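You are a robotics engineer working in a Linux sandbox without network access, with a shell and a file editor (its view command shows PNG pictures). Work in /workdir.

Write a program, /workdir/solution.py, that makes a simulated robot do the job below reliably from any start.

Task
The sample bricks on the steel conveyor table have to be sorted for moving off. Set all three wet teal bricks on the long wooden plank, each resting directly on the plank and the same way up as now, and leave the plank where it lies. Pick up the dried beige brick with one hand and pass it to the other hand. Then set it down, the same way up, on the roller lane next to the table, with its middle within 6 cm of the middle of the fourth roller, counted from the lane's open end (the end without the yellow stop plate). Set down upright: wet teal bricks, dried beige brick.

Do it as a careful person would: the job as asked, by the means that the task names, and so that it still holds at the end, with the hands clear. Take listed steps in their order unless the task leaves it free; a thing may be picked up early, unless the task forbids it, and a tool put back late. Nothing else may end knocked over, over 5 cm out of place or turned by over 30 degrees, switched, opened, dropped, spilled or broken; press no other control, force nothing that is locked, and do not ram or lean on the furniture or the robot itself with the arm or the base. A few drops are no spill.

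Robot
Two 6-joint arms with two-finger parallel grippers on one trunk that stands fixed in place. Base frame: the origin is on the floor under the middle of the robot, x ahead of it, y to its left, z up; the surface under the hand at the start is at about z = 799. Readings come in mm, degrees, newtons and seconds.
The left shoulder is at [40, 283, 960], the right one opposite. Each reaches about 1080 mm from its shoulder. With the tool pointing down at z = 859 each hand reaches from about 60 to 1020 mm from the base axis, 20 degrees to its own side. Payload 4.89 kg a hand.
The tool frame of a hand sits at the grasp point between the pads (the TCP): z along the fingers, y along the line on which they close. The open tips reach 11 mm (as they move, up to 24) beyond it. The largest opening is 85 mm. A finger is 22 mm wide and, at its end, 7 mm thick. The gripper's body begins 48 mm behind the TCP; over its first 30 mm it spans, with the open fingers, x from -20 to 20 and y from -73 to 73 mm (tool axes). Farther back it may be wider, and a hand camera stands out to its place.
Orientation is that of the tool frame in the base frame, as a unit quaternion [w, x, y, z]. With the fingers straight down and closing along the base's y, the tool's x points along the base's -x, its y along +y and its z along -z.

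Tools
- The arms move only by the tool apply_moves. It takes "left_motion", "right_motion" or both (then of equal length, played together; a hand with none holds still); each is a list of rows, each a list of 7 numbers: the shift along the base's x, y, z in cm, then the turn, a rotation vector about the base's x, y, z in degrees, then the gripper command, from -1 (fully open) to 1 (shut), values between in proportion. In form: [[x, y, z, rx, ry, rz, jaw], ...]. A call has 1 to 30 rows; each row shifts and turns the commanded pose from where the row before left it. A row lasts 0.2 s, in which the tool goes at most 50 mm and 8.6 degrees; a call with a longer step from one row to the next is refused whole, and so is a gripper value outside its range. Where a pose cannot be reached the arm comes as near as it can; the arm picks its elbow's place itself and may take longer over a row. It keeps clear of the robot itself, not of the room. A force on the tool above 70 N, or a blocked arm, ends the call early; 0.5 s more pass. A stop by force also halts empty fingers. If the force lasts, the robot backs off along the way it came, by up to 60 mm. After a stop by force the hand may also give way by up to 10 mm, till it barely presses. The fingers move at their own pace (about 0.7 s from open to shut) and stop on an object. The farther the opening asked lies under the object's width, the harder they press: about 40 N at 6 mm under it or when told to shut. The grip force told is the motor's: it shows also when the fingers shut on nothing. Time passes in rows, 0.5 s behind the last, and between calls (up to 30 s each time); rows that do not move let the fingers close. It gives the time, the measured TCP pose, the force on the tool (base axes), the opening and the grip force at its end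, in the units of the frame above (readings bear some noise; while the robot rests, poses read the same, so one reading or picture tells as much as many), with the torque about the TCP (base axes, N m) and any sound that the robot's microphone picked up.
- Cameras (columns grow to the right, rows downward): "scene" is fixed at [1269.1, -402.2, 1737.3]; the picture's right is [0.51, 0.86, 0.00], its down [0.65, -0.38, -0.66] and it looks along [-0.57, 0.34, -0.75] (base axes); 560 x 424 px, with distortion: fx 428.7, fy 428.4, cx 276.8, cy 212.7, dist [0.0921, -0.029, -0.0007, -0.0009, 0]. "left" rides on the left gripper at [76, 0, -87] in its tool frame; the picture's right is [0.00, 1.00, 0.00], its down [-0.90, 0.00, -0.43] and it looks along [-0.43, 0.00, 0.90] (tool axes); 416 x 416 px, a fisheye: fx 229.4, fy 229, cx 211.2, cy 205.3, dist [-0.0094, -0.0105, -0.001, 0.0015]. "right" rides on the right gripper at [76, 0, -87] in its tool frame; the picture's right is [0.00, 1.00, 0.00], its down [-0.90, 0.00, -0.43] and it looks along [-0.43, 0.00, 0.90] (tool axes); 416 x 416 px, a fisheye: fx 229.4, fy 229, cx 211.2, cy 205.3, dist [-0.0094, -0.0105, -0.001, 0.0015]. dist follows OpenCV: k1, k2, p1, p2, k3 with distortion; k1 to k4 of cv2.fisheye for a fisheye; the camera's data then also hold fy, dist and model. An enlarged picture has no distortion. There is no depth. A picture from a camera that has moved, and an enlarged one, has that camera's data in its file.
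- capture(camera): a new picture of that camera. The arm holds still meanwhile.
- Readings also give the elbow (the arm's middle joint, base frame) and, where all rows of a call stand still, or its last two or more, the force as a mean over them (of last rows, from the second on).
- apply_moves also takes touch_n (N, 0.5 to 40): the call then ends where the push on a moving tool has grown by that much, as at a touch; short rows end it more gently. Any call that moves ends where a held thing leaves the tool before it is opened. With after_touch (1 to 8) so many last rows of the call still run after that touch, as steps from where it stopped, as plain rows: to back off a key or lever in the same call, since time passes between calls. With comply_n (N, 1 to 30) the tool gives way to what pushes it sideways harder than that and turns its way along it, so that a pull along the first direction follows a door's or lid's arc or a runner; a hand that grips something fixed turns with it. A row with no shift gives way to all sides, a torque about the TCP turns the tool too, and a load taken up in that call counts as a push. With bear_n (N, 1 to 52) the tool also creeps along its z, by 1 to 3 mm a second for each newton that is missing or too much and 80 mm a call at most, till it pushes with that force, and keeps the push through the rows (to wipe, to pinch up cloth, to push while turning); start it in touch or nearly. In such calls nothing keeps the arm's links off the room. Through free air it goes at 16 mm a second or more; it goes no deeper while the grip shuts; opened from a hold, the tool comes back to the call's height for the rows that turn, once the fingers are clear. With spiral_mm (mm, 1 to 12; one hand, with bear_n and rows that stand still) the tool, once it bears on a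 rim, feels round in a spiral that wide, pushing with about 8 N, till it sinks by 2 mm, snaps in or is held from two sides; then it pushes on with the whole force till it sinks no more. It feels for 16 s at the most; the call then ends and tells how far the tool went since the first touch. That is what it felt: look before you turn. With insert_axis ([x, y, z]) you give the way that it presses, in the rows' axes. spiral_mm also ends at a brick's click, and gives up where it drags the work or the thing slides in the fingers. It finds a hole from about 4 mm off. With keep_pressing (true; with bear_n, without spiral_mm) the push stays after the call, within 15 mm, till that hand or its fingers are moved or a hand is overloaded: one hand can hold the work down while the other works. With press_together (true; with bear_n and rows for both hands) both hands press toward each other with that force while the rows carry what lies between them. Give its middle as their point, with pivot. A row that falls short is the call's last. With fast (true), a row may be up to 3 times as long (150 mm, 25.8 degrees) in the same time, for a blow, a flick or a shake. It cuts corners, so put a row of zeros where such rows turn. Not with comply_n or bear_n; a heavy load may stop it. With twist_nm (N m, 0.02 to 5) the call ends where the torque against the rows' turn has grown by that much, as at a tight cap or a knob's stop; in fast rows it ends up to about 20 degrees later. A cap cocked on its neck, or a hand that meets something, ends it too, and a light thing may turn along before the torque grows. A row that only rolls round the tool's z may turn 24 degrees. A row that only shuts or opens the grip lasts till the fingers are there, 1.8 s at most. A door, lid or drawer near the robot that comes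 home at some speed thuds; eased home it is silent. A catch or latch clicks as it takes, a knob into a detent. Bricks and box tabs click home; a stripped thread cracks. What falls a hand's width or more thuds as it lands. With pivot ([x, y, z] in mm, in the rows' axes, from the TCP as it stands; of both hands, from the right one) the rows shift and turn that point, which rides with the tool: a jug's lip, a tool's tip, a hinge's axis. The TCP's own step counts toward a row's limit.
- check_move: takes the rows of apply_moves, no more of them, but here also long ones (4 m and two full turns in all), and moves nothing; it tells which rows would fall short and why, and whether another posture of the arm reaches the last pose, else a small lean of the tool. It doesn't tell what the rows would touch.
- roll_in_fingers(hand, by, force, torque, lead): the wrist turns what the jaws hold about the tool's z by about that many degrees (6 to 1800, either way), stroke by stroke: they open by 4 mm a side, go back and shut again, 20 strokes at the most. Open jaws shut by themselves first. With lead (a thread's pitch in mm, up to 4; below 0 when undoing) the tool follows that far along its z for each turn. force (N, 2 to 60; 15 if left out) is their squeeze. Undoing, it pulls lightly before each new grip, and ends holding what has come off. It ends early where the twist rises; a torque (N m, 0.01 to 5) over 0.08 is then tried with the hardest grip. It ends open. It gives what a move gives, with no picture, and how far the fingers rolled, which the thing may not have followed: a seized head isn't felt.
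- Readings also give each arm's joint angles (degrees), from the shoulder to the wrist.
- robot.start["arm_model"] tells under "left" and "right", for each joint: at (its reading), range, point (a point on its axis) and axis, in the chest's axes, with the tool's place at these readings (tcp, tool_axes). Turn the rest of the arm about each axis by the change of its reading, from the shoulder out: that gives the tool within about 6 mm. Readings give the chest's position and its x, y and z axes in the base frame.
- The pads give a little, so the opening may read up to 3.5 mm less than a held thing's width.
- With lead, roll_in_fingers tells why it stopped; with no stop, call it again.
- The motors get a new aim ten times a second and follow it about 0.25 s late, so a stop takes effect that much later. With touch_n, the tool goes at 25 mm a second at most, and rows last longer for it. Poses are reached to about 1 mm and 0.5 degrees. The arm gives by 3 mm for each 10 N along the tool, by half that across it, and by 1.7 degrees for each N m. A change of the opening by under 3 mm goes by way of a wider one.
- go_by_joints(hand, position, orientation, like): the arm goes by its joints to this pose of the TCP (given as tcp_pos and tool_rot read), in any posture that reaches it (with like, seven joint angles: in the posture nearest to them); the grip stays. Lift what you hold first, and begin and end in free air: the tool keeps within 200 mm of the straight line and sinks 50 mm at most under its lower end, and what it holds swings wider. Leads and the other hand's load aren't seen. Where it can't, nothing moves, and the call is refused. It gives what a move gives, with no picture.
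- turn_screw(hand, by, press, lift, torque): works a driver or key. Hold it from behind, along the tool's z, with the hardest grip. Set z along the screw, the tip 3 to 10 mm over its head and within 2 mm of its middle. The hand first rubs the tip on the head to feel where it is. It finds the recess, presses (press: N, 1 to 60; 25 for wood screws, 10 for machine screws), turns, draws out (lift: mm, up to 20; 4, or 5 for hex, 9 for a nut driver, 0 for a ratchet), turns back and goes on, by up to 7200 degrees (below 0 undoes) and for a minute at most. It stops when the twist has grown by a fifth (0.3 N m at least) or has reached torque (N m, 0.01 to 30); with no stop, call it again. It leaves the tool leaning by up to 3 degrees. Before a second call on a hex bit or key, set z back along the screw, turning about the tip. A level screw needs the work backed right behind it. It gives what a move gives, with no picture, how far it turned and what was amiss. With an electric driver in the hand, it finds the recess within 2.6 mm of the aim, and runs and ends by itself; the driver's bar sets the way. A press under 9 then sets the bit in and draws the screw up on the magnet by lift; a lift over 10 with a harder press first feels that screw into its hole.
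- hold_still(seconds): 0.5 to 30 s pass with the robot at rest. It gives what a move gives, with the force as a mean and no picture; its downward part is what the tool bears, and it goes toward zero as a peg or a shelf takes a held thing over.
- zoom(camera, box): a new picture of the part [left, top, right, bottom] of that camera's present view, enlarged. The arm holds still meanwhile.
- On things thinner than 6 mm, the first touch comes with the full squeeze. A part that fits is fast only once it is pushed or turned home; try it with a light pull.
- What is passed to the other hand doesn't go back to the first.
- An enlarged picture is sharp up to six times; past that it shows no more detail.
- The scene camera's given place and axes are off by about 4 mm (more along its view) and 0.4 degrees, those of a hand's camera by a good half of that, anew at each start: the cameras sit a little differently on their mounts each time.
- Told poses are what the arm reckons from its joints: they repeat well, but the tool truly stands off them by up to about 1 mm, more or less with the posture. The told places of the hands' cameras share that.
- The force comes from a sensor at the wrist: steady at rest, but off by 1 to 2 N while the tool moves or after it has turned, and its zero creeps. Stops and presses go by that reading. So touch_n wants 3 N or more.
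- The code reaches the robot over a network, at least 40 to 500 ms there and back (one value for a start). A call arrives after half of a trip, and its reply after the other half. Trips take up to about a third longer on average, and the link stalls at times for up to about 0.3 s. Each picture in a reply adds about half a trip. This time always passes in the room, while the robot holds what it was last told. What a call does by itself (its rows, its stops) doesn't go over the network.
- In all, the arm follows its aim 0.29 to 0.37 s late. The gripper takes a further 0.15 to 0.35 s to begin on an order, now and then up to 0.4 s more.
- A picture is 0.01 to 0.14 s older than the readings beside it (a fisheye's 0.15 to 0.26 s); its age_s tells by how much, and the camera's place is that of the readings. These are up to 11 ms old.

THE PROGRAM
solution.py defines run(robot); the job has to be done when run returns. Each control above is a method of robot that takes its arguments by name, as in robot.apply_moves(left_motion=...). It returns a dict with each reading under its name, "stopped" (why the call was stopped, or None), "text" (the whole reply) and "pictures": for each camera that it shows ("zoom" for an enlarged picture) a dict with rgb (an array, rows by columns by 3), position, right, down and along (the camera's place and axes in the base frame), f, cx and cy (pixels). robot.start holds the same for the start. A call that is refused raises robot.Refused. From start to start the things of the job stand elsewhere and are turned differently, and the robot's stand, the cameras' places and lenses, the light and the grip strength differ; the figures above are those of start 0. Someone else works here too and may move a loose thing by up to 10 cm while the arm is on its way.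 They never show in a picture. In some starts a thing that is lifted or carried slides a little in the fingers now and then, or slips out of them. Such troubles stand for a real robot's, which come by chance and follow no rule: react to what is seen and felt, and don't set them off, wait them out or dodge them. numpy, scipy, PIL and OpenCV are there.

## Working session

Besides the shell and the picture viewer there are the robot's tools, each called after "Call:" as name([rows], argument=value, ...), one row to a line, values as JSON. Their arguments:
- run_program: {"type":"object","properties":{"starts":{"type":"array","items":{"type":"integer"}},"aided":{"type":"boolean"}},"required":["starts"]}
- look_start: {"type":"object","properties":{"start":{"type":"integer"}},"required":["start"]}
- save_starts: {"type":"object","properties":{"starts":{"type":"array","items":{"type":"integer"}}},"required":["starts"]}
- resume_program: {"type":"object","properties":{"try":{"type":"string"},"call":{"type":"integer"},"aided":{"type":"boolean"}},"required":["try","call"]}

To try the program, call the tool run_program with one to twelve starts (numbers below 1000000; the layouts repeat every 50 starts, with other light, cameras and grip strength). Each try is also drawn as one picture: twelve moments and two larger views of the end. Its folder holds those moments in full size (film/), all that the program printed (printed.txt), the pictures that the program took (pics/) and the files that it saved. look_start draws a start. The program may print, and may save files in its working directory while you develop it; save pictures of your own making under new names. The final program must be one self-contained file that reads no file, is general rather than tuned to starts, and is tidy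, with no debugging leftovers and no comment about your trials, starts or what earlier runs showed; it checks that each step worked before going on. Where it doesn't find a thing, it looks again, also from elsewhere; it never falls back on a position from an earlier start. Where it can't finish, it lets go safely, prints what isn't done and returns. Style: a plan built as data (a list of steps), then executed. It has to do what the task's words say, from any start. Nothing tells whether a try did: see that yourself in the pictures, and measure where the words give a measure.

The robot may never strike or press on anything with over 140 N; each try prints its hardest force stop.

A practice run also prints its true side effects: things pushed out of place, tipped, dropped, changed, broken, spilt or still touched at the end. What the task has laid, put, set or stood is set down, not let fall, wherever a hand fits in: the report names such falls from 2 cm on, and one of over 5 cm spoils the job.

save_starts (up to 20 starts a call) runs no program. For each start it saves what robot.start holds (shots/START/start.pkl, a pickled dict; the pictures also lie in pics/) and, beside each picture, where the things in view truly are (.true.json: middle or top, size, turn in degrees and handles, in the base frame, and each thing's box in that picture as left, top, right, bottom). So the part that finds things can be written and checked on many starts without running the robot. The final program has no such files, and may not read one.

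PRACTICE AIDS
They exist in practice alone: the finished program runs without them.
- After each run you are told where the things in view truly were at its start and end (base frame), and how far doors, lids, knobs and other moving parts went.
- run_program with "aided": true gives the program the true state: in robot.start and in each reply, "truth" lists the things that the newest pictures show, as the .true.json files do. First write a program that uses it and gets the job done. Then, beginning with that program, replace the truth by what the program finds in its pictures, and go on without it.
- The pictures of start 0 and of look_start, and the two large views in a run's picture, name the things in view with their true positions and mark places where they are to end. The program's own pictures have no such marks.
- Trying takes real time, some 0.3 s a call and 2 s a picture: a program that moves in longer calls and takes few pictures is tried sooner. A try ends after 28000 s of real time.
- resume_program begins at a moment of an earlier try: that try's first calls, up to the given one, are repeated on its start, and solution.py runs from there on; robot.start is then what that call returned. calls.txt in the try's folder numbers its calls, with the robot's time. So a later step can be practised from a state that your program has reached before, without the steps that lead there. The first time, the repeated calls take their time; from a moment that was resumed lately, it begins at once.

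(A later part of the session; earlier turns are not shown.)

```bash
cd /workdir; cat parts/0_head.py parts/1_geometry.py parts/2_planner.py parts/3_arms.py
```

```text
"""Sets three wet bricks on a plank, and passes a dried brick from hand to hand onto a roller lane.

The things are found by fitting boxes to the cameras' pictures. PLAN, at the end of
this file, lists the steps; the first one that is not yet done is always taken next.
"""
import itertools
import math
from collections import namedtuple
from contextlib import suppress

import cv2
import numpy as np
from scipy.sparse import coo_matrix
from scipy.sparse.csgraph import dijkstra
from scipy.spatial.transform import Rotation

# Lengths are in mm, angles in degrees, forces in N; all in the base frame.
TABLE = 800.0
WET = np.array([254.0, 76.0, 120.0])
DRY = np.array([239.0, 71.0, 113.0])
PLANK = np.array([160.0, 740.0, 22.0])
LANE = np.array([540.0, 360.0, 30.0])
ROLLER_RADIUS, ROLLER_PITCH, ROLLER_LENGTH = 20.0, 44.0, 330.0
RAIL_TOP = TABLE + LANE[2]
CLEAR_HEIGHT = TABLE + 220
SIDE = {"left": 1, "right": -1}
OPEN, SHUT = -1.0, 1.0
FINGERS_DOWN = Rotation.from_euler("y", 180, degrees=True)


class Trouble(Exception):
    """A step did not work out."""


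# ---------------------------------------------------------------- geometry
# A pose is [x, y, z, yaw, roll, pitch]. A hand with all angles at zero points
# down with its camera toward the robot. A footprint is [x, y, yaw, length, width].

def turn(pose):
    return Rotation.from_euler("ZXY", np.asarray(pose, float)[..., 3:6], degrees=True)


def wrap(angle, half=180):
    return (angle + half) % (2 * half) - half


def unit(angle):
    return np.stack([np.cos(np.radians(angle)), np.sin(np.radians(angle))], -1)


def columns(*parts):
    return np.stack(np.broadcast_arrays(*parts), -1).astype(float)


def lifted(pose, by):
    return np.asarray(pose, float) + [0, 0, by, 0, 0, 0]


def backed(pose, by):
    return pose + np.r_[turn(pose).apply([0, 0, by]), 0, 0, 0]


def strip(rear, yaw, start, end, width):
    """The footprint that runs from start to end along yaw, counted from the point rear."""
    middle = rear + unit(yaw) * np.asarray((start + end) / 2)[..., None]
    return columns(middle[..., 0], middle[..., 1], yaw, end - start, width)


def gap(a, b):
    """The clear distance between footprints; below zero where they overlap."""
    apart = a[..., :2] - b[..., :2]
    cos, sin = np.moveaxis(np.abs(unit(a[..., 2] - b[..., 2])), -1, 0)
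    gaps = []
    for own, other in ((a, b), (b, a)):
        for i, (p, q) in enumerate(((cos, sin), (sin, cos))):
            extent = own[..., 3 + i] + other[..., 3] * p + other[..., 4] * q
            gaps.append(np.abs((apart * unit(own[..., 2] + 90 * i)).sum(-1)) - extent / 2)
    return np.max(np.broadcast_arrays(*gaps), 0)


def spare_reach(hand, pose):
    """How far the arm is from full stretch at a pose; below zero if it cannot take it."""
    pose = np.asarray(pose, float)
    fingers = (turn(pose) * FINGERS_DOWN).apply([0, 0, 1])
    wrist = pose[..., :3] - 242 * fingers - [60, 420 * SIDE[hand], 960]
    radius = np.maximum(np.hypot(wrist[..., 0], wrist[..., 1]), 135)
    pan = np.arctan2(wrist[..., 1], wrist[..., 0]) + SIDE[hand] * np.arcsin(134 / radius)
    normal = columns(-np.sin(pan), np.cos(pan), 0)
    link = np.cross(fingers, normal)
    sine = np.linalg.norm(link, axis=-1)
    wrist = wrist - 100 * link / sine[..., None]
    stretch = np.linalg.norm(wrist - normal * (wrist * normal).sum(-1)[..., None], axis=-1)
    twist_ok = (np.abs(pose[..., 3] - np.degrees(pan)) < 160) & (np.abs(pose[..., 3]) < 172)
    return np.where((sine > 0.35) & twist_ok & (stretch > 250), 817 - stretch, -1000.0)


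class Box(namedtuple("Box", "size x y z yaw tilt")):
    """A box: its size, the place of its middle, its heading, and how far its front end is raised."""

    @classmethod
    def standing(cls, size, xy, yaw, base=TABLE):
        return cls(size, *xy, base + size[2] / 2, yaw, 0.0)

    @property
    def xy(self):
        return np.array([self.x, self.y])

    @property
    def middle(self):
        return np.array([self.x, self.y, self.z])

    @property
    def axes(self):
        """The box's own axes, as rows."""
        (c, s), (ct, st) = unit(self.yaw), unit(self.tilt)
        return np.array([[c * ct, s * ct, st], [-s, c, 0], [-c * st, -s * st, ct]])

    @property
    def bottom(self):
        return self.z - np.abs(self.axes[:, 2]) @ self.size / 2

    @property
    def top(self):
        return 2 * self.z - self.bottom

    @property
    def rear(self):
        """Where the middle of the rear bottom edge is."""
        return self.middle - (self.size * [0.5, 0, 0.5]) @ self.axes

    @property
    def footprint(self):
        return np.array([self.x, self.y, self.yaw, np.abs(unit(self.tilt)) @ self.size[[0, 2]], self.size[1]])

    @property
    def corners(self):
        return self.middle + np.array(list(itertools.product((-0.5, 0.5), repeat=3))) * self.size @ self.axes

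    def facing(self, yaw):
        """The same box, described by that one of its two headings that is nearer to yaw."""
        sign = 1 if abs(wrap(self.yaw - yaw)) < 90 else -1
        return self._replace(yaw=yaw + wrap(self.yaw - yaw, 90), tilt=sign * self.tilt)

    def meets(self, other):
        """Whether two bricks would take up the same room."""
        return min(self.size[2], other.size[2]) > PLANK[2] and gap(self.footprint, other.footprint) < -10

    def hides(self, eye, points):
        """Which points lie behind this box, seen from eye."""
        start, rays = (eye - self.middle) @ self.axes.T, (points - eye) @ self.axes.T + 1e-9
        a, b = (-self.size / 2 - start) / rays, (self.size / 2 - start) / rays
        enter, leave = np.minimum(a, b).max(-1), np.maximum(a, b).min(-1)
        return (enter < leave) & (enter < 0.99) & (leave > 0)


def lip_distance(plank, xy):
    """How far a point lies before the plank's near edge."""
    return (plank.xy - xy) @ unit(plank.yaw) - PLANK[0] / 2


def at_rest(size, xy, yaw, plank):
    """How a brick rests at a place: on the table, on the plank, or leaning on the plank's near edge."""
    brick = Box.standing(size, xy, yaw)
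    if plank is None or gap(brick.footprint, plank.footprint) > -8:
        return brick
    if lip_distance(plank, xy) < 0:
        return Box.standing(size, xy, yaw, plank.top)
    brick = brick.facing(plank.yaw)
    for _ in range(6):
        run = lip_distance(plank, brick.rear[:2]) / max(unit(brick.yaw) @ unit(plank.yaw), 0.3)
        brick = brick._replace(tilt=np.degrees(np.arctan2(PLANK[2], max(run, 40))))
    return brick._replace(z=brick.z + TABLE - brick.bottom).facing(yaw)


class Grip(namedtuple("Grip", "along height lean")):
    """A hold on a brick: the TCP's place from the rear bottom edge, and the fingers' lean toward the front."""

    def pose(self, rear, yaw, tilt, base=TABLE):
        """The hand's pose while the brick's front is raised by tilt about its rear bottom edge."""
        cos, sin = np.moveaxis(unit(tilt), -1, 0)
        xy = rear + unit(yaw) * np.asarray(self.along * cos - self.height * sin)[..., None]
        z = base + self.along * sin + self.height * cos
        return columns(xy[..., 0], xy[..., 1], z, yaw, 0, -tilt - self.lean)

    def on(self, brick):
        """The hand's pose on a brick."""
        return self.pose(brick.rear[:2], brick.yaw, brick.tilt, brick.rear[2])

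    def held(self, size, pose):
        """The brick that a hand at this pose holds."""
        brick = Box(size, 0, 0, 0, pose[3], -pose[5] - self.lean)
        return Box(size, *(pose[:3] - self.on(brick)[:3]), brick.yaw, brick.tilt)


# ---------------------------------------------------------------- routes
# The fingers cannot bear a wet brick's whole weight. So the hand lifts only its
# front and wheels it like a barrow: straight on, or round its rear bottom edge.

GRIP_DEPTH = 25.0
TRAVEL_TILT = 14.0
LIP_CLEARANCE = 9.0
LEAST_PITCH, EASY_PITCH = 116.0, 134.0
GIVEN_UP = 1e4
Haul = namedtuple("Haul", "cost brick route grip overhang lean place end")


class Routes:
    """The cheapest ways for a brick's rear edge over a lattice of places and headings."""

    CELL = 12.0
    STEPS = np.array(sorted(
        (v for v in itertools.product(range(-4, 5), repeat=2) if math.gcd(*v) == 1),
        key=lambda v: math.atan2(v[1], v[0])))

    def __init__(self, brick, obstacles, area):
        self.start, self.obstacles = np.r_[brick.rear[:2], brick.yaw], obstacles
        axes = np.array([unit(brick.yaw), unit(brick.yaw + 90)]) * self.CELL
        corners = np.array(list(itertools.product(*np.transpose(area)))) - self.start[:2]
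        cells = corners @ np.linalg.inv(axes)
        low = np.floor(np.minimum(cells.min(0), 0)).astype(int)
        high = np.ceil(np.maximum(cells.max(0), 0)).astype(int)
        turns = np.degrees(np.arctan2(self.STEPS[:, 1], self.STEPS[:, 0]))
        i, j, k = np.meshgrid(*map(np.arange, low, high + 1), np.arange(len(turns)), indexing="ij")
        xy = self.start[:2] + columns(i, j) @ axes
        self.nodes = columns(xy[..., 0], xy[..., 1], brick.yaw + turns[k]).reshape(-1, 3)
        room = np.full(len(self.nodes), -1.0)
        start = np.ravel_multi_index((*-low, np.argmin(np.abs(turns))), i.shape)
        inside = np.all((self.nodes[:, :2] >= area[0]) & (self.nodes[:, :2] <= area[1]), 1)
        inside &= np.abs(self.nodes[:, 2]) < 150
        room[inside] = self.room(self.nodes[inside])
        room[start] = max(room[start], 0)
        toll = np.where(room >= 0, 1 + 2 * np.clip(1 - room / 25, 0, 1), np.inf)

        index = np.arange(i.size).reshape(i.shape)
        edges = []
        for n, (di, dj) in enumerate(self.STEPS):
            here = index[max(0, -di):i.shape[0] - max(0, di), max(0, -dj):i.shape[1] - max(0, dj), n].ravel()
            there = here + (di * i.shape[1] + dj) * i.shape[2]
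            edges.append((here, there, self.CELL * math.hypot(di, dj)))
            if n:
                edges.append((index[..., n - 1].ravel(), index[..., n].ravel(), 4 * (turns[n] - turns[n - 1])))
        a, b, cost = map(np.concatenate, zip(*((a, b, (toll[a] + toll[b]) / 2 * d) for a, b, d in edges)))
        free = np.isfinite(cost)
        graph = coo_matrix((cost[free], (a[free], b[free])), shape=(i.size, i.size)).tocsr()
        self.cost, self.before = dijkstra(graph, False, start, True)

    def room(self, nodes):
        """The clearance to spare. Near the start a brick may stay as close to a thing as it stood."""
        away = np.linalg.norm((nodes - self.start) * [1, 1, 3], axis=-1)
        slope = np.tan(np.radians(TRAVEL_TILT))
        room = np.full(away.shape, 99.0)
        for other in self.obstacles:
            height = other.top - TABLE
            span = -min(height, WET[2]) * slope, min((height + LIP_CLEARANCE) / slope, WET[0])
            at_start = gap(strip(self.start[:2], self.start[2], *span, WET[1]), other.footprint)
            margin = np.minimum(20 if height > 60 else 8, at_start - 2 + 0.04 * away)
            shape = strip(nodes[..., :2], nodes[..., 2], *span, WET[1])
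            room = np.minimum(room, gap(shape, other.footprint) - margin)
        return room

    def to(self, node):
        """The corners of the way to a node."""
        way = []
        while node >= 0:
            way.insert(0, self.nodes[node])
            node = self.before[node]
        turning = [a[2] != b[2] for a, b in zip(way, way[1:])]
        corners = [way[n] for n in range(1, len(turning)) if turning[n] != turning[n - 1]]
        return np.array([way[0], *corners, way[-1]])


def fine(route):
    """A route with points close enough together for the hand to follow its arcs."""
    points = [route[0]]
    for a, b in zip(route, route[1:]):
        points.extend(np.linspace(a, b, 2 + int(np.abs((b - a) / [40, 40, 4]).max()))[1:])
    return np.array(points)


def travel_tilt(brick):
    return max(TRAVEL_TILT, brick.tilt + 6)


def ramp(plank, rear, grip, overhang, least_tilt):
    """The hand's poses that pull a brick, its front rising, up to the plank's near edge."""
    short = np.linspace(max(lip_distance(plank, rear), overhang), overhang, 25)
    tilt = np.maximum(least_tilt, np.degrees(np.arctan2(PLANK[2] + LIP_CLEARANCE, 0.6 * short + 0.4 * overhang)))
    places = rear + unit(plank.yaw) * (lip_distance(plank, rear) - short)[:, None]
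    return grip.pose(places, plank.yaw, tilt)


def rock_down(plank, rear, grip, overhang, lean):
    """The hand's poses that lay a brick on the plank's edge and rock it down flat, ending with that lean."""
    lip = rear + unit(plank.yaw) * lip_distance(plank, rear)
    tilt = np.linspace(np.degrees(np.arctan2(PLANK[2], overhang)), 0, 7)
    back, down = (np.hypot(PLANK[2], overhang) * unit(tilt)).T
    poses = grip.pose(lip - unit(plank.yaw) * back[:, None], plank.yaw, tilt, TABLE + PLANK[2] - down)
    poses[:, 5] = -np.linspace(max(tilt[0], min(lean, tilt[0] + 5)), lean, len(poses))
    return poses


# Ways to hold and land a brick, from the easiest on the fingers to the farthest reaching:
# the grip's distance from the brick's middle, the overhang left, and the hand's last lean.
LANDINGS = ((85, 66, 0), (85, 66, 12), (85, 66, 22), (72, 72, 26), (60, 82, 28), (52, 92, 28))


def place_on(plank, xy):
    """How far along the plank a point lies."""
    return (xy - plank.xy) @ unit(plank.yaw + 90)


def hauls(brick, plank, loaded, blocks, area):
    """The cheapest haul of a brick, front first, to each free place across the plank."""
    blocks, tilt = blocks + loaded, travel_tilt(brick)
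    fingers = strip(brick.xy, brick.yaw, 50, 100, 102)
    if any(gap(fingers, other.footprint) < 0 for other in blocks if other.top > RAIL_TOP):
        return []
    routes = Routes(brick, blocks + [plank], area)
    nodes = np.flatnonzero(np.isfinite(routes.cost) & (np.abs(routes.nodes[:, 2] - plank.yaw) < 7.5))
    rear = routes.nodes[nodes, :2]
    short, place = lip_distance(plank, rear), place_on(plank, rear)
    lane = strip(rear, plank.yaw, -30, short + PLANK[0] + 30, WET[1])
    room = np.min([gap(lane, other.footprint) for other in blocks], 0)
    pitch = np.abs(place[:, None] - [place_on(plank, other.xy) for other in loaded]).min(1, initial=EASY_PITCH)
    cost = routes.cost[nodes] + short * (1 + 2 * np.clip(1 - (room - 20) / 25, 0, 1))
    cost += 4 * np.abs(routes.nodes[nodes, 2] - plank.yaw) + 6 * (EASY_PITCH - pitch)
    usable = (short > 90) & (np.abs(place) < PLANK[1] / 2 - WET[1] / 2 - 30) & (room > 12) & (pitch >= LEAST_PITCH)
    usable &= routes.room(columns(rear[:, 0], rear[:, 1], plank.yaw)) >= 0
    found, tried = [], set()
    for n in sorted(np.flatnonzero(usable), key=cost.__getitem__):
        if place[n] // 15 in tried:
            continue
        tried.add(place[n] // 15)
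        route = np.vstack([routes.to(nodes[n]), [*rear[n], plank.yaw]])
        way = fine(route)
        for rank, (offset, overhang, lean) in enumerate(LANDINGS):
            grip = Grip(WET[0] / 2 + offset, WET[2] - GRIP_DEPTH, 0)
            poses = np.vstack([
                grip.on(brick), grip.pose(way[:, :2], way[:, 2], tilt),
                ramp(plank, rear[n], grip, overhang, tilt), rock_down(plank, rear[n], grip, overhang, lean)])
            if spare_reach("left", poses).min() > 16:
                middle = rear[n] + unit(plank.yaw) * (short[n] - np.hypot(PLANK[2], overhang) + WET[0] / 2)
                end = Box.standing(WET, middle, plank.yaw, plank.top)
                found.append(Haul(cost[n] + 25 * rank ** 2, brick, route, grip, overhang, lean, place[n], end))
                break
    return found


def plan_hauls(waiting, loaded, plank, blocks, area):
    """Hauls, in their order, that bring as many of the waiting bricks onto the plank as can be."""

    def choices(n, standing, others):
        headings = [wrap(waiting[n].yaw + half) for half in (0, 180)]
        bricks = [waiting[n].facing(yaw) for yaw in headings if abs(yaw) < 140]
        return [haul for brick in bricks if brick.tilt >= 0 for haul in
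                hauls(brick, plank, standing, blocks + [waiting[m] for m in others], area)]

    def outlook(rest, taken):
        """What the rest would cost if no other brick stood in their way."""
        if not rest:
            return 0
        return min((haul.cost + outlook(rest[1:], taken + [haul.place]) for haul in unhindered[rest[0]]
                    if all(abs(haul.place - place) >= LEAST_PITCH + 6 for place in taken)), default=GIVEN_UP * len(rest))

    def search(rest, standing):
        taken = [place_on(plank, brick.xy) for brick in standing]
        options = []
        for n in rest:
            others = [m for m in rest if m != n]
            options += [(haul.cost + outlook(others, taken + [haul.place]), haul, others)
                        for haul in choices(n, standing, others)]
        best, tried = (GIVEN_UP * len(rest), []), []
        for bound, haul, others in sorted(options, key=lambda option: option[0]):
            if bound > 0.85 * best[0] and best[1] or len(tried) == 4:
                break
            if not any(others == o and abs(haul.place - place) < 70 for o, place in tried):
                tried.append((others, haul.place))
                cost, plan = search(others, standing + [haul.end])
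                best = min(best, (haul.cost + cost, [haul] + plan), key=lambda result: result[0])
        return best

    unhindered = [choices(n, loaded, []) for n in range(len(waiting))] if len(waiting) > 1 else None
    return search(list(range(len(waiting))), loaded)[1]


# ---------------------------------------------------------------- arms

class Arms:
    """Moves the hands through poses and keeps their newest readings."""

    GIVE = np.array([0.15, 0.15, 0.3])

    def __init__(self, robot):
        self.robot = robot
        self.readings = dict(robot.start)
        self.jaw = dict.fromkeys(SIDE, OPEN)

    def pose(self, hand):
        w, x, y, z = self.readings[f"{hand}_tool_rot"]
        angles = (Rotation.from_quat([x, y, z, w]) * FINGERS_DOWN.inv()).as_euler("ZXY", degrees=True)
        return np.r_[self.readings[f"{hand}_tcp_pos"], angles]

    def force(self, hand):
        return np.array(self.readings[f"{hand}_wrist_force"])

    def load(self, hand):
        return -self.force(hand)[2]

    def width(self, hand):
        return self.readings[f"{hand}_grip_width"]

    def holds(self, hand):
        return self.jaw[hand] == SHUT and self.width(hand) > DRY[1] - 6

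    def send(self, rows, **options):
        motions = {f"{hand}_motion": np.c_[steps, np.full(len(steps), self.jaw[hand])].tolist()
                   for hand, steps in rows.items()}
        self.readings.update(self.robot.apply_moves(**motions, **options))
        return self.readings["stopped"]

    def move(self, paths, speed=40.0, **options):
        """Takes hands through their poses at so many mm a row, starting and stopping softly."""
        paths = {hand: np.vstack([self.pose(hand), path]) for hand, path in paths.items()}
        steps = [np.diff(path, axis=0) for path in paths.values()]
        lengths = np.max([np.maximum(np.linalg.norm(s[:, :3], axis=1), 5.5 * np.linalg.norm(s[:, 3:], axis=1))
                          for s in steps], 0)
        marks = np.r_[0, np.cumsum(lengths + 1e-6)]
        calls = math.ceil(marks[-1] / speed / 27)
        count = math.ceil(marks[-1] / speed / calls) + 2
        pace = np.minimum(3, np.minimum(np.arange(count) + 1, count - np.arange(count)))
        for call in range(calls):
            progress = (call + np.r_[0, np.cumsum(pace)] / pace.sum()) * marks[-1] / calls
            rows = {}
            for hand, path in paths.items():
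                poses = columns(*(np.interp(progress, marks, column) for column in path.T))
                turns = turn(poses[1:]) * turn(poses[:-1]).inv()
                rows[hand] = np.c_[np.diff(poses[:, :3], axis=0) / 10, turns.as_rotvec(degrees=True)]
            stopped = self.send(rows, **options)
            if stopped:
                raise Trouble(stopped)

    def set_jaw(self, hand, value):
        self.jaw[hand] = value
        self.send({hand: np.zeros((2, 6))})

    def relax(self, hand, rounds=5):
        """Gives way to the force on a hand until what it holds rests on something else."""
        for _ in range(rounds):
            force = self.force(hand)
            if np.all(np.abs(force) < [6, 6, 4]):
                break
            with suppress(Trouble):
                self.move({hand: [self.pose(hand) + np.r_[force * self.GIVE, 0, 0, 0]]}, speed=3)

    def release(self, hand):
        """Opens the fingers and draws them off along their own line."""
        self.set_jaw(hand, OPEN)
        self.move({hand: [backed(self.pose(hand), 50)]}, speed=15)

    def travel(self, goals):
        """Takes empty hands to their goals, above everything on the table."""
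        paths = {}
        for hand, goal in goals.items():
            ends = self.pose(hand), np.asarray(goal, float)
            paths[hand] = [*(lifted(end, max(0, CLEAR_HEIGHT - end[2])) for end in ends), goal]
        self.move(paths)
```

```bash
cd /workdir; cat parts/5_steps.py parts/9_dev.py
```

```text
# ---------------------------------------------------------------- the job
# The dried brick is gripped beside its middle, so that there is room for both hands. The
# fingers point at its middle, and it is carried tilted so that it hangs straight below them.

HANG = Grip(along=100.0, height=94.0, lean=27.0)
CARRY_GAP = 22.0
LEAST_DEPTH = 11.0


def hanging(xy, yaw, tilt, lowest):
    """The dried brick with its front end lowered by tilt."""
    brick = Box(DRY, *xy, 0, yaw, -tilt)
    return brick._replace(z=lowest - brick.bottom)


class Job:
    def __init__(self, robot):
        self.arms = Arms(robot)
        self.eyes = Eyes(robot, self.arms)
        self.scene = None
        self.known_table = np.zeros((0, 2))
        self.grips = {}
        self.passed = False

    @property
    def loaded(self):
        return [brick for brick in self.scene.wet if brick.bottom > TABLE + PLANK[2] / 2]

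    @property
    def delivered(self):
        return self.passed and not self.grips and np.linalg.norm(self.scene.dry.xy - self.scene.roller) < 40

    def look_over(self):
        scene = self.scene = self.eyes.survey()
        corners = np.vstack([box.corners[:, :2] for box in (*scene.wet, scene.plank)])
        beside_lane = scene.lane.corners[:, 0].min(), scene.plank.y
        points = np.vstack([self.known_table, corners, scene.dry.corners[:, :2].clip([-np.inf, corners[:, 1].min()]),
                            beside_lane])
        self.known_table = np.array([points.min(0), points.max(0)])

    # -- holding

    def take_hold(self, hand, brick, grip):
        """Closes a hand on a resting brick, looking at it twice on the way. Returns the brick as last seen."""
        self.arms.travel({hand: backed(grip.on(brick), 130)})
        brick = self.eyes.check_brick(hand, brick)
        self.arms.move({hand: [backed(grip.on(brick), 50)]})
        brick = self.eyes.check_brick(hand, brick)
        self.close_on(hand, brick, grip)
        return brick

    def close_on(self, hand, brick, grip):
        self.arms.move({hand: [backed(grip.on(brick), 36), grip.on(brick)]}, speed=5, touch_n=7)
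        self.arms.set_jaw(hand, SHUT)
        if abs(self.arms.width(hand) - brick.size[1]) > 5:
            raise Trouble("the fingers did not close on the brick")
        self.grips[hand] = grip

    def require_load(self, hand, least):
        if not self.arms.holds(hand) or self.arms.load(hand) < least:
            raise Trouble("the brick no longer hangs in the hand")

    def check_grip(self, hand, size, least_depth, *cameras):
        grip = self.grips[hand] = self.eyes.check_grip(hand, size, self.grips[hand], *cameras)
        if size[2] - grip.height < least_depth:
            raise Trouble("the brick has slid to the finger tips and needs a new grip")
        return grip

    def persist(self, hand, size, motion):
        """Makes a motion with a held brick. A slide in the fingers stops it; it goes on with the grip as it is then."""
        for _ in range(5):
            with suppress(Trouble):
                return motion(self.grips[hand])
            self.require_load(hand, 0)
            self.check_grip(hand, size, -np.inf)
        raise Trouble("the hand keeps being stopped")

    def put_down(self, hand):
        self.arms.relax(hand, rounds=25)
        self.arms.release(hand)
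        self.grips.pop(hand, None)

    def let_go(self):
        """Draws empty hands off first, then sets down what is still held."""
        arms = self.arms
        holders = sorted(filter(arms.holds, SIDE), key=lambda hand: -abs(arms.pose(hand)[5]))
        for hand in [hand for hand in SIDE if hand not in holders] + holders:
            with suppress(Trouble):
                if hand in holders[-1:]:
                    self.put_down(hand)
                elif arms.jaw[hand] == SHUT or arms.pose(hand)[2] < CLEAR_HEIGHT + 100:
                    arms.release(hand)
        self.grips.clear()

    # -- the wet bricks

    def load_wet_brick(self):
        """Wheels one more wet brick up to the plank and over its edge, and rocks it down onto it."""
        scene, arms, hand = self.scene, self.arms, "left"
        waiting = [brick for brick in scene.wet if brick.bottom < TABLE + PLANK[2] / 2]
        plan = plan_hauls(waiting, self.loaded, scene.plank, [scene.dry, scene.lane], self.known_table + [[-3], [0]])
        if not plan:
            raise Trouble("no way leads to a free place on the plank")
        haul, tilt = plan[0], travel_tilt(plan[0].brick)
        brick = self.take_hold(hand, haul.brick, haul.grip)

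        rise = np.linspace(brick.tilt, tilt, 5)
        arms.move({hand: [lifted(haul.grip.pose(brick.rear[:2], brick.yaw, t), min(t, 5)) for t in rise]}, speed=7)
        self.require_load(hand, 12)
        way = fine(haul.route + np.r_[brick.rear[:2] - haul.route[0, :2], 0])
        for leg in np.array_split(way, math.ceil(len(way) / 14)):
            arms.move({hand: self.grips[hand].pose(leg[:, :2], leg[:, 2], tilt)}, speed=14)
            self.require_load(hand, 12)
            grip = self.check_grip(hand, WET, LEAST_DEPTH)

        self.eyes.check_plank(hand, [*self.eyes.others(brick), grip.held(WET, arms.pose(hand))])
        arms.move({hand: ramp(scene.plank, way[-1, :2], grip, haul.overhang, tilt)}, speed=12)
        self.require_load(hand, 12)
        arms.move({hand: rock_down(scene.plank, way[-1, :2], grip, haul.overhang, haul.lean)}, speed=7)
        self.put_down(hand)

    # -- the dried brick

    def carry(self, hand, xy, yaw, lowest, speed=12):
        """Takes the hanging brick to a place."""
        self.persist(hand, DRY, lambda grip: self.arms.move(
            {hand: [grip.on(hanging(xy, yaw, grip.lean, lowest))]}, speed))
        self.require_load(hand, 22)

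    def lift_dried_brick(self):
        """The left hand picks the brick up; once it has been passed on, only the right one does."""
        hand, wanted = ("right", 0) if self.passed else ("left", -90)
        options = []
        for yaw in (wrap(self.scene.dry.yaw), wrap(self.scene.dry.yaw + 180)):
            brick = self.scene.dry.facing(yaw)
            poses = HANG.on(brick), backed(HANG.on(brick), 130), HANG.on(hanging(brick.xy, yaw, HANG.lean, RAIL_TOP))
            if spare_reach(hand, poses).min() > 16:
                camera = strip(brick.xy, yaw, -170, 0, 80)
                crowded = min(gap(camera, other.footprint) for other in self.scene.wet) < 10
                options.append((crowded, abs(yaw - wanted), yaw))
        if not options:
            raise Trouble("the dried brick is out of reach")
        brick = self.take_hold(hand, self.scene.dry.facing(min(options)[2]), HANG)
        rise = [HANG.on(hanging(brick.xy, brick.yaw, t, TABLE)) for t in np.linspace(0, HANG.lean, 7)]
        self.arms.move({hand: rise}, speed=6)
        self.carry(hand, brick.xy, brick.yaw, TABLE + CARRY_GAP - 8, speed=3)
        self.check_grip(hand, DRY, 5)

    def pass_dried_brick(self):
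        """The hands meet low over the free front of the table, hold the brick together, and swing it over."""
        arms, scene = self.arms, self.scene
        limit = min(box.corners[:, 0].min() for box in (*scene.wet, scene.plank)) - 165
        brick = self.grips["left"].held(DRY, arms.pose("left"))
        self.carry("left", (min(brick.x, limit), brick.y), brick.yaw, TABLE + CARRY_GAP)
        self.carry("left", (min(limit, 560), scene.lane.y + 400), -90, TABLE + CARRY_GAP)

        brick = self.check_grip("left", DRY, 3).held(DRY, arms.pose("left")).facing(90)
        arms.travel({"right": backed(HANG.on(brick), 130)})
        arms.move({"right": [backed(HANG.on(brick), 55)]})
        self.require_load("left", 22)
        brick = self.check_grip("left", DRY, 0, "right").held(DRY, arms.pose("left")).facing(90)
        self.close_on("right", brick, HANG)

        def swing(_):
            angles = np.linspace(0, -arms.pose("right")[5], 13)
            swings = Rotation.from_rotvec(angles[:, None] * brick.axes[1], degrees=True)
            arms.move({hand: np.c_[brick.middle + swings.apply(arms.pose(hand)[:3] - brick.middle),
                                   (swings * turn(arms.pose(hand))).as_euler("ZXY", degrees=True)]
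                       for hand in SIDE}, speed=14)

        self.persist("right", DRY, swing)
        arms.relax("left")
        self.require_load("right", 18)
        arms.release("left")
        del self.grips["left"]
        self.passed = True
        arms.move({"left": [backed(arms.pose("left"), 80), [520, 450, 1250, 0, 0, 0]]})
        self.require_load("right", 22)

    def set_on_lane(self):
        """Carries the brick over the lane's rail, sets its low end on the rollers and lowers the other one."""
        arms, hand, goal = self.arms, "right", self.scene.roller
        brick = self.grips[hand].held(DRY, arms.pose(hand))
        beside = brick.x, min(brick.y, goal[1] + 340)
        self.carry(hand, beside, 0, TABLE + CARRY_GAP)
        grip = self.check_grip(hand, DRY, 5)
        self.carry(hand, beside, 0, RAIL_TOP + CARRY_GAP, speed=3)

        def toe_at_goal(tilt):
            return goal + [DRY[0] / 2 + 4 - unit(tilt) @ [DRY[0], -DRY[2]] / 2, 0]

        self.carry(hand, toe_at_goal(grip.lean), 0, RAIL_TOP + CARRY_GAP)
        self.carry(hand, toe_at_goal(grip.lean), 0, TABLE + 12, speed=4)
        grip = self.check_grip(hand, DRY, -np.inf)
        tilts = np.linspace(grip.lean, 0, 7)
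        arms.move({hand: [grip.on(hanging(toe_at_goal(t), 0, t, TABLE + 2)) for t in tilts]}, speed=6)
        self.put_down(hand)


Step = namedtuple("Step", "what action is_done")

PLAN = [
    Step("set the first wet brick on the plank", Job.load_wet_brick, lambda job: len(job.loaded) >= 1),
    Step("set the second wet brick on the plank", Job.load_wet_brick, lambda job: len(job.loaded) >= 2),
    Step("set the third wet brick on the plank", Job.load_wet_brick, lambda job: len(job.loaded) >= 3),
    Step("pick up the dried brick", Job.lift_dried_brick, lambda job: job.grips or job.delivered),
    Step("pass the dried brick to the other hand", Job.pass_dried_brick, lambda job: job.passed),
    Step("set the dried brick on the lane's fourth roller", Job.set_on_lane, lambda job: job.delivered),
]
SPARE_TURNS = 18


def run(robot):
    job, to_do = Job(robot), PLAN
    for _ in range(len(PLAN) + SPARE_TURNS):
        try:
            if not job.grips:
                job.look_over()
            to_do = [step for step in PLAN if not step.is_done(job)]
            if not to_do:
                return
            to_do[0].action(job)
        except (Trouble, robot.Refused) as trouble:
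            print(f"While trying to {to_do[0].what}: {trouble}")
            job.let_go()
    job.let_go()
    print("Not done:", "; ".join(step.what for step in to_do))


# ---- development hooks
import pickle, sys
np.set_printoptions(precision=1, suppress=True, linewidth=220)
LOG = []
TRACE = None
_print = print
def trace(*a): _print(*a, file=TRACE, flush=True)
def print(*a): trace('!!', *a); _print(*[str(x)[:130] for x in a])
def _look(self, *cameras):
    out = []; tag = sys._getframe(1).f_code.co_name
    for cam in cameras:
        rep = self.robot.capture(camera=cam); arms = self.arms
        LOG.append(dict(tag=tag, cam=cam, pic=rep['pictures'][cam], truth=rep.get('truth'), pose={h: arms.pose(h) for h in SIDE}, t=arms.readings['time_s'], width={h: arms.width(h) for h in SIDE}))
        out.append(View(cam, rep['pictures'][cam], arms.pose(cam) if cam in SIDE else None))
    return out
Eyes.look = _look
def _near(xy, n=8):
    tr = [t for e in LOG[:-n-1:-1] for t in e['truth'] or [] if 'brick' in t['name'] or 'plank' in t['name']]
    return min(tr, key=lambda t: np.linalg.norm(np.array(t['centre'][:2]) - xy) // 25) if tr else None
def _fmt(b):
    t = _near(b.xy)
    return f"{b.middle} y{b.yaw:.0f}" + (f" t{b.tilt:.0f}" if b.tilt else '') + (f" e{np.linalg.norm(b.middle - t['centre']):.0f}" if t else '')
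_make_out = Eyes.make_out
def make_out(self, views):
    m = _make_out(self, views); s = self.scene
    trace(f"{self.arms.readings['time_s']:.0f} survey", 'MISSING ' + m if m else ' | '.join(map(_fmt, [*s.wet, s.dry, s.plank])) + f' r4 {s.roller}')
    return m
Eyes.make_out = make_out
_check_grip = Eyes.check_grip
def check_grip(self, hand, size, grip, *c):
    g = _check_grip(self, hand, size, grip, *c); p = self.arms.pose(hand); t = _near(g.held(size, p).xy, 2); txt = ''
    if t:
        T = Box(size, *t['centre'], p[3], t['tilt'] * (1 if size is WET else -1)); a, _, z = T.axes @ (p[:3] - T.rear); txt = f"true {np.array([a, z, -p[5] - T.tilt])}"
    trace('   grip', hand, np.array(g), 'KEPT' if g is grip else '', txt)
    return g
Eyes.check_grip = check_grip
_plan_hauls = plan_hauls
def plan_hauls(*a):
    P = _plan_hauls(*a)
    trace('   plan', [f"c{p.cost:.0f} y{p.brick.y:.0f} {p.brick.yaw:.0f}>{p.place:.0f} n{len(p.route)} o{p.overhang} l{p.lean}" for p in P])
    return P
_send = Arms.send
def send(self, rows, **options):
    out = _send(self, rows, **options); l = self.readings
    f = sys._getframe(1)
    while f.f_code.co_name in ('move', 'set_jaw', 'travel', '<lambda>', 'persist'): f = f.f_back
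    for h in rows:
        if self.jaw[h] == SHUT or out:
            p = self.pose(h); txt = ''
            tr = [t for t in l.get('truth') or [] if 'brick' in t['name']]
            if tr:
                t = min(tr, key=lambda t: np.linalg.norm(t['centre'] - p[:3]))
                txt = f"| {np.array(t['centre'], int)} y{t['yaw']:.0f} t{t['tilt']} in {turn(p).inv().apply(t['centre'] - p[:3]).round().astype(int)}"
            trace(f"{l['time_s']:.0f} {f.f_code.co_name[:8]} {h[0]}", p.round().astype(int), 'F', self.force(h).round().astype(int), 'w', l[h + '_grip_width'], 'g', round(l[h + '_grasp_force']), txt, ('STOP ' + out[:110]) if out else '')
    return out
Arms.send = send
_run = run
def run(robot):
    global TRACE
    TRACE = open('trace.txt', 'w')
    try: _run(robot)
    finally: TRACE.close(); pickle.dump(dict(start=robot.start, log=LOG), open('log.pkl', 'wb'))
```

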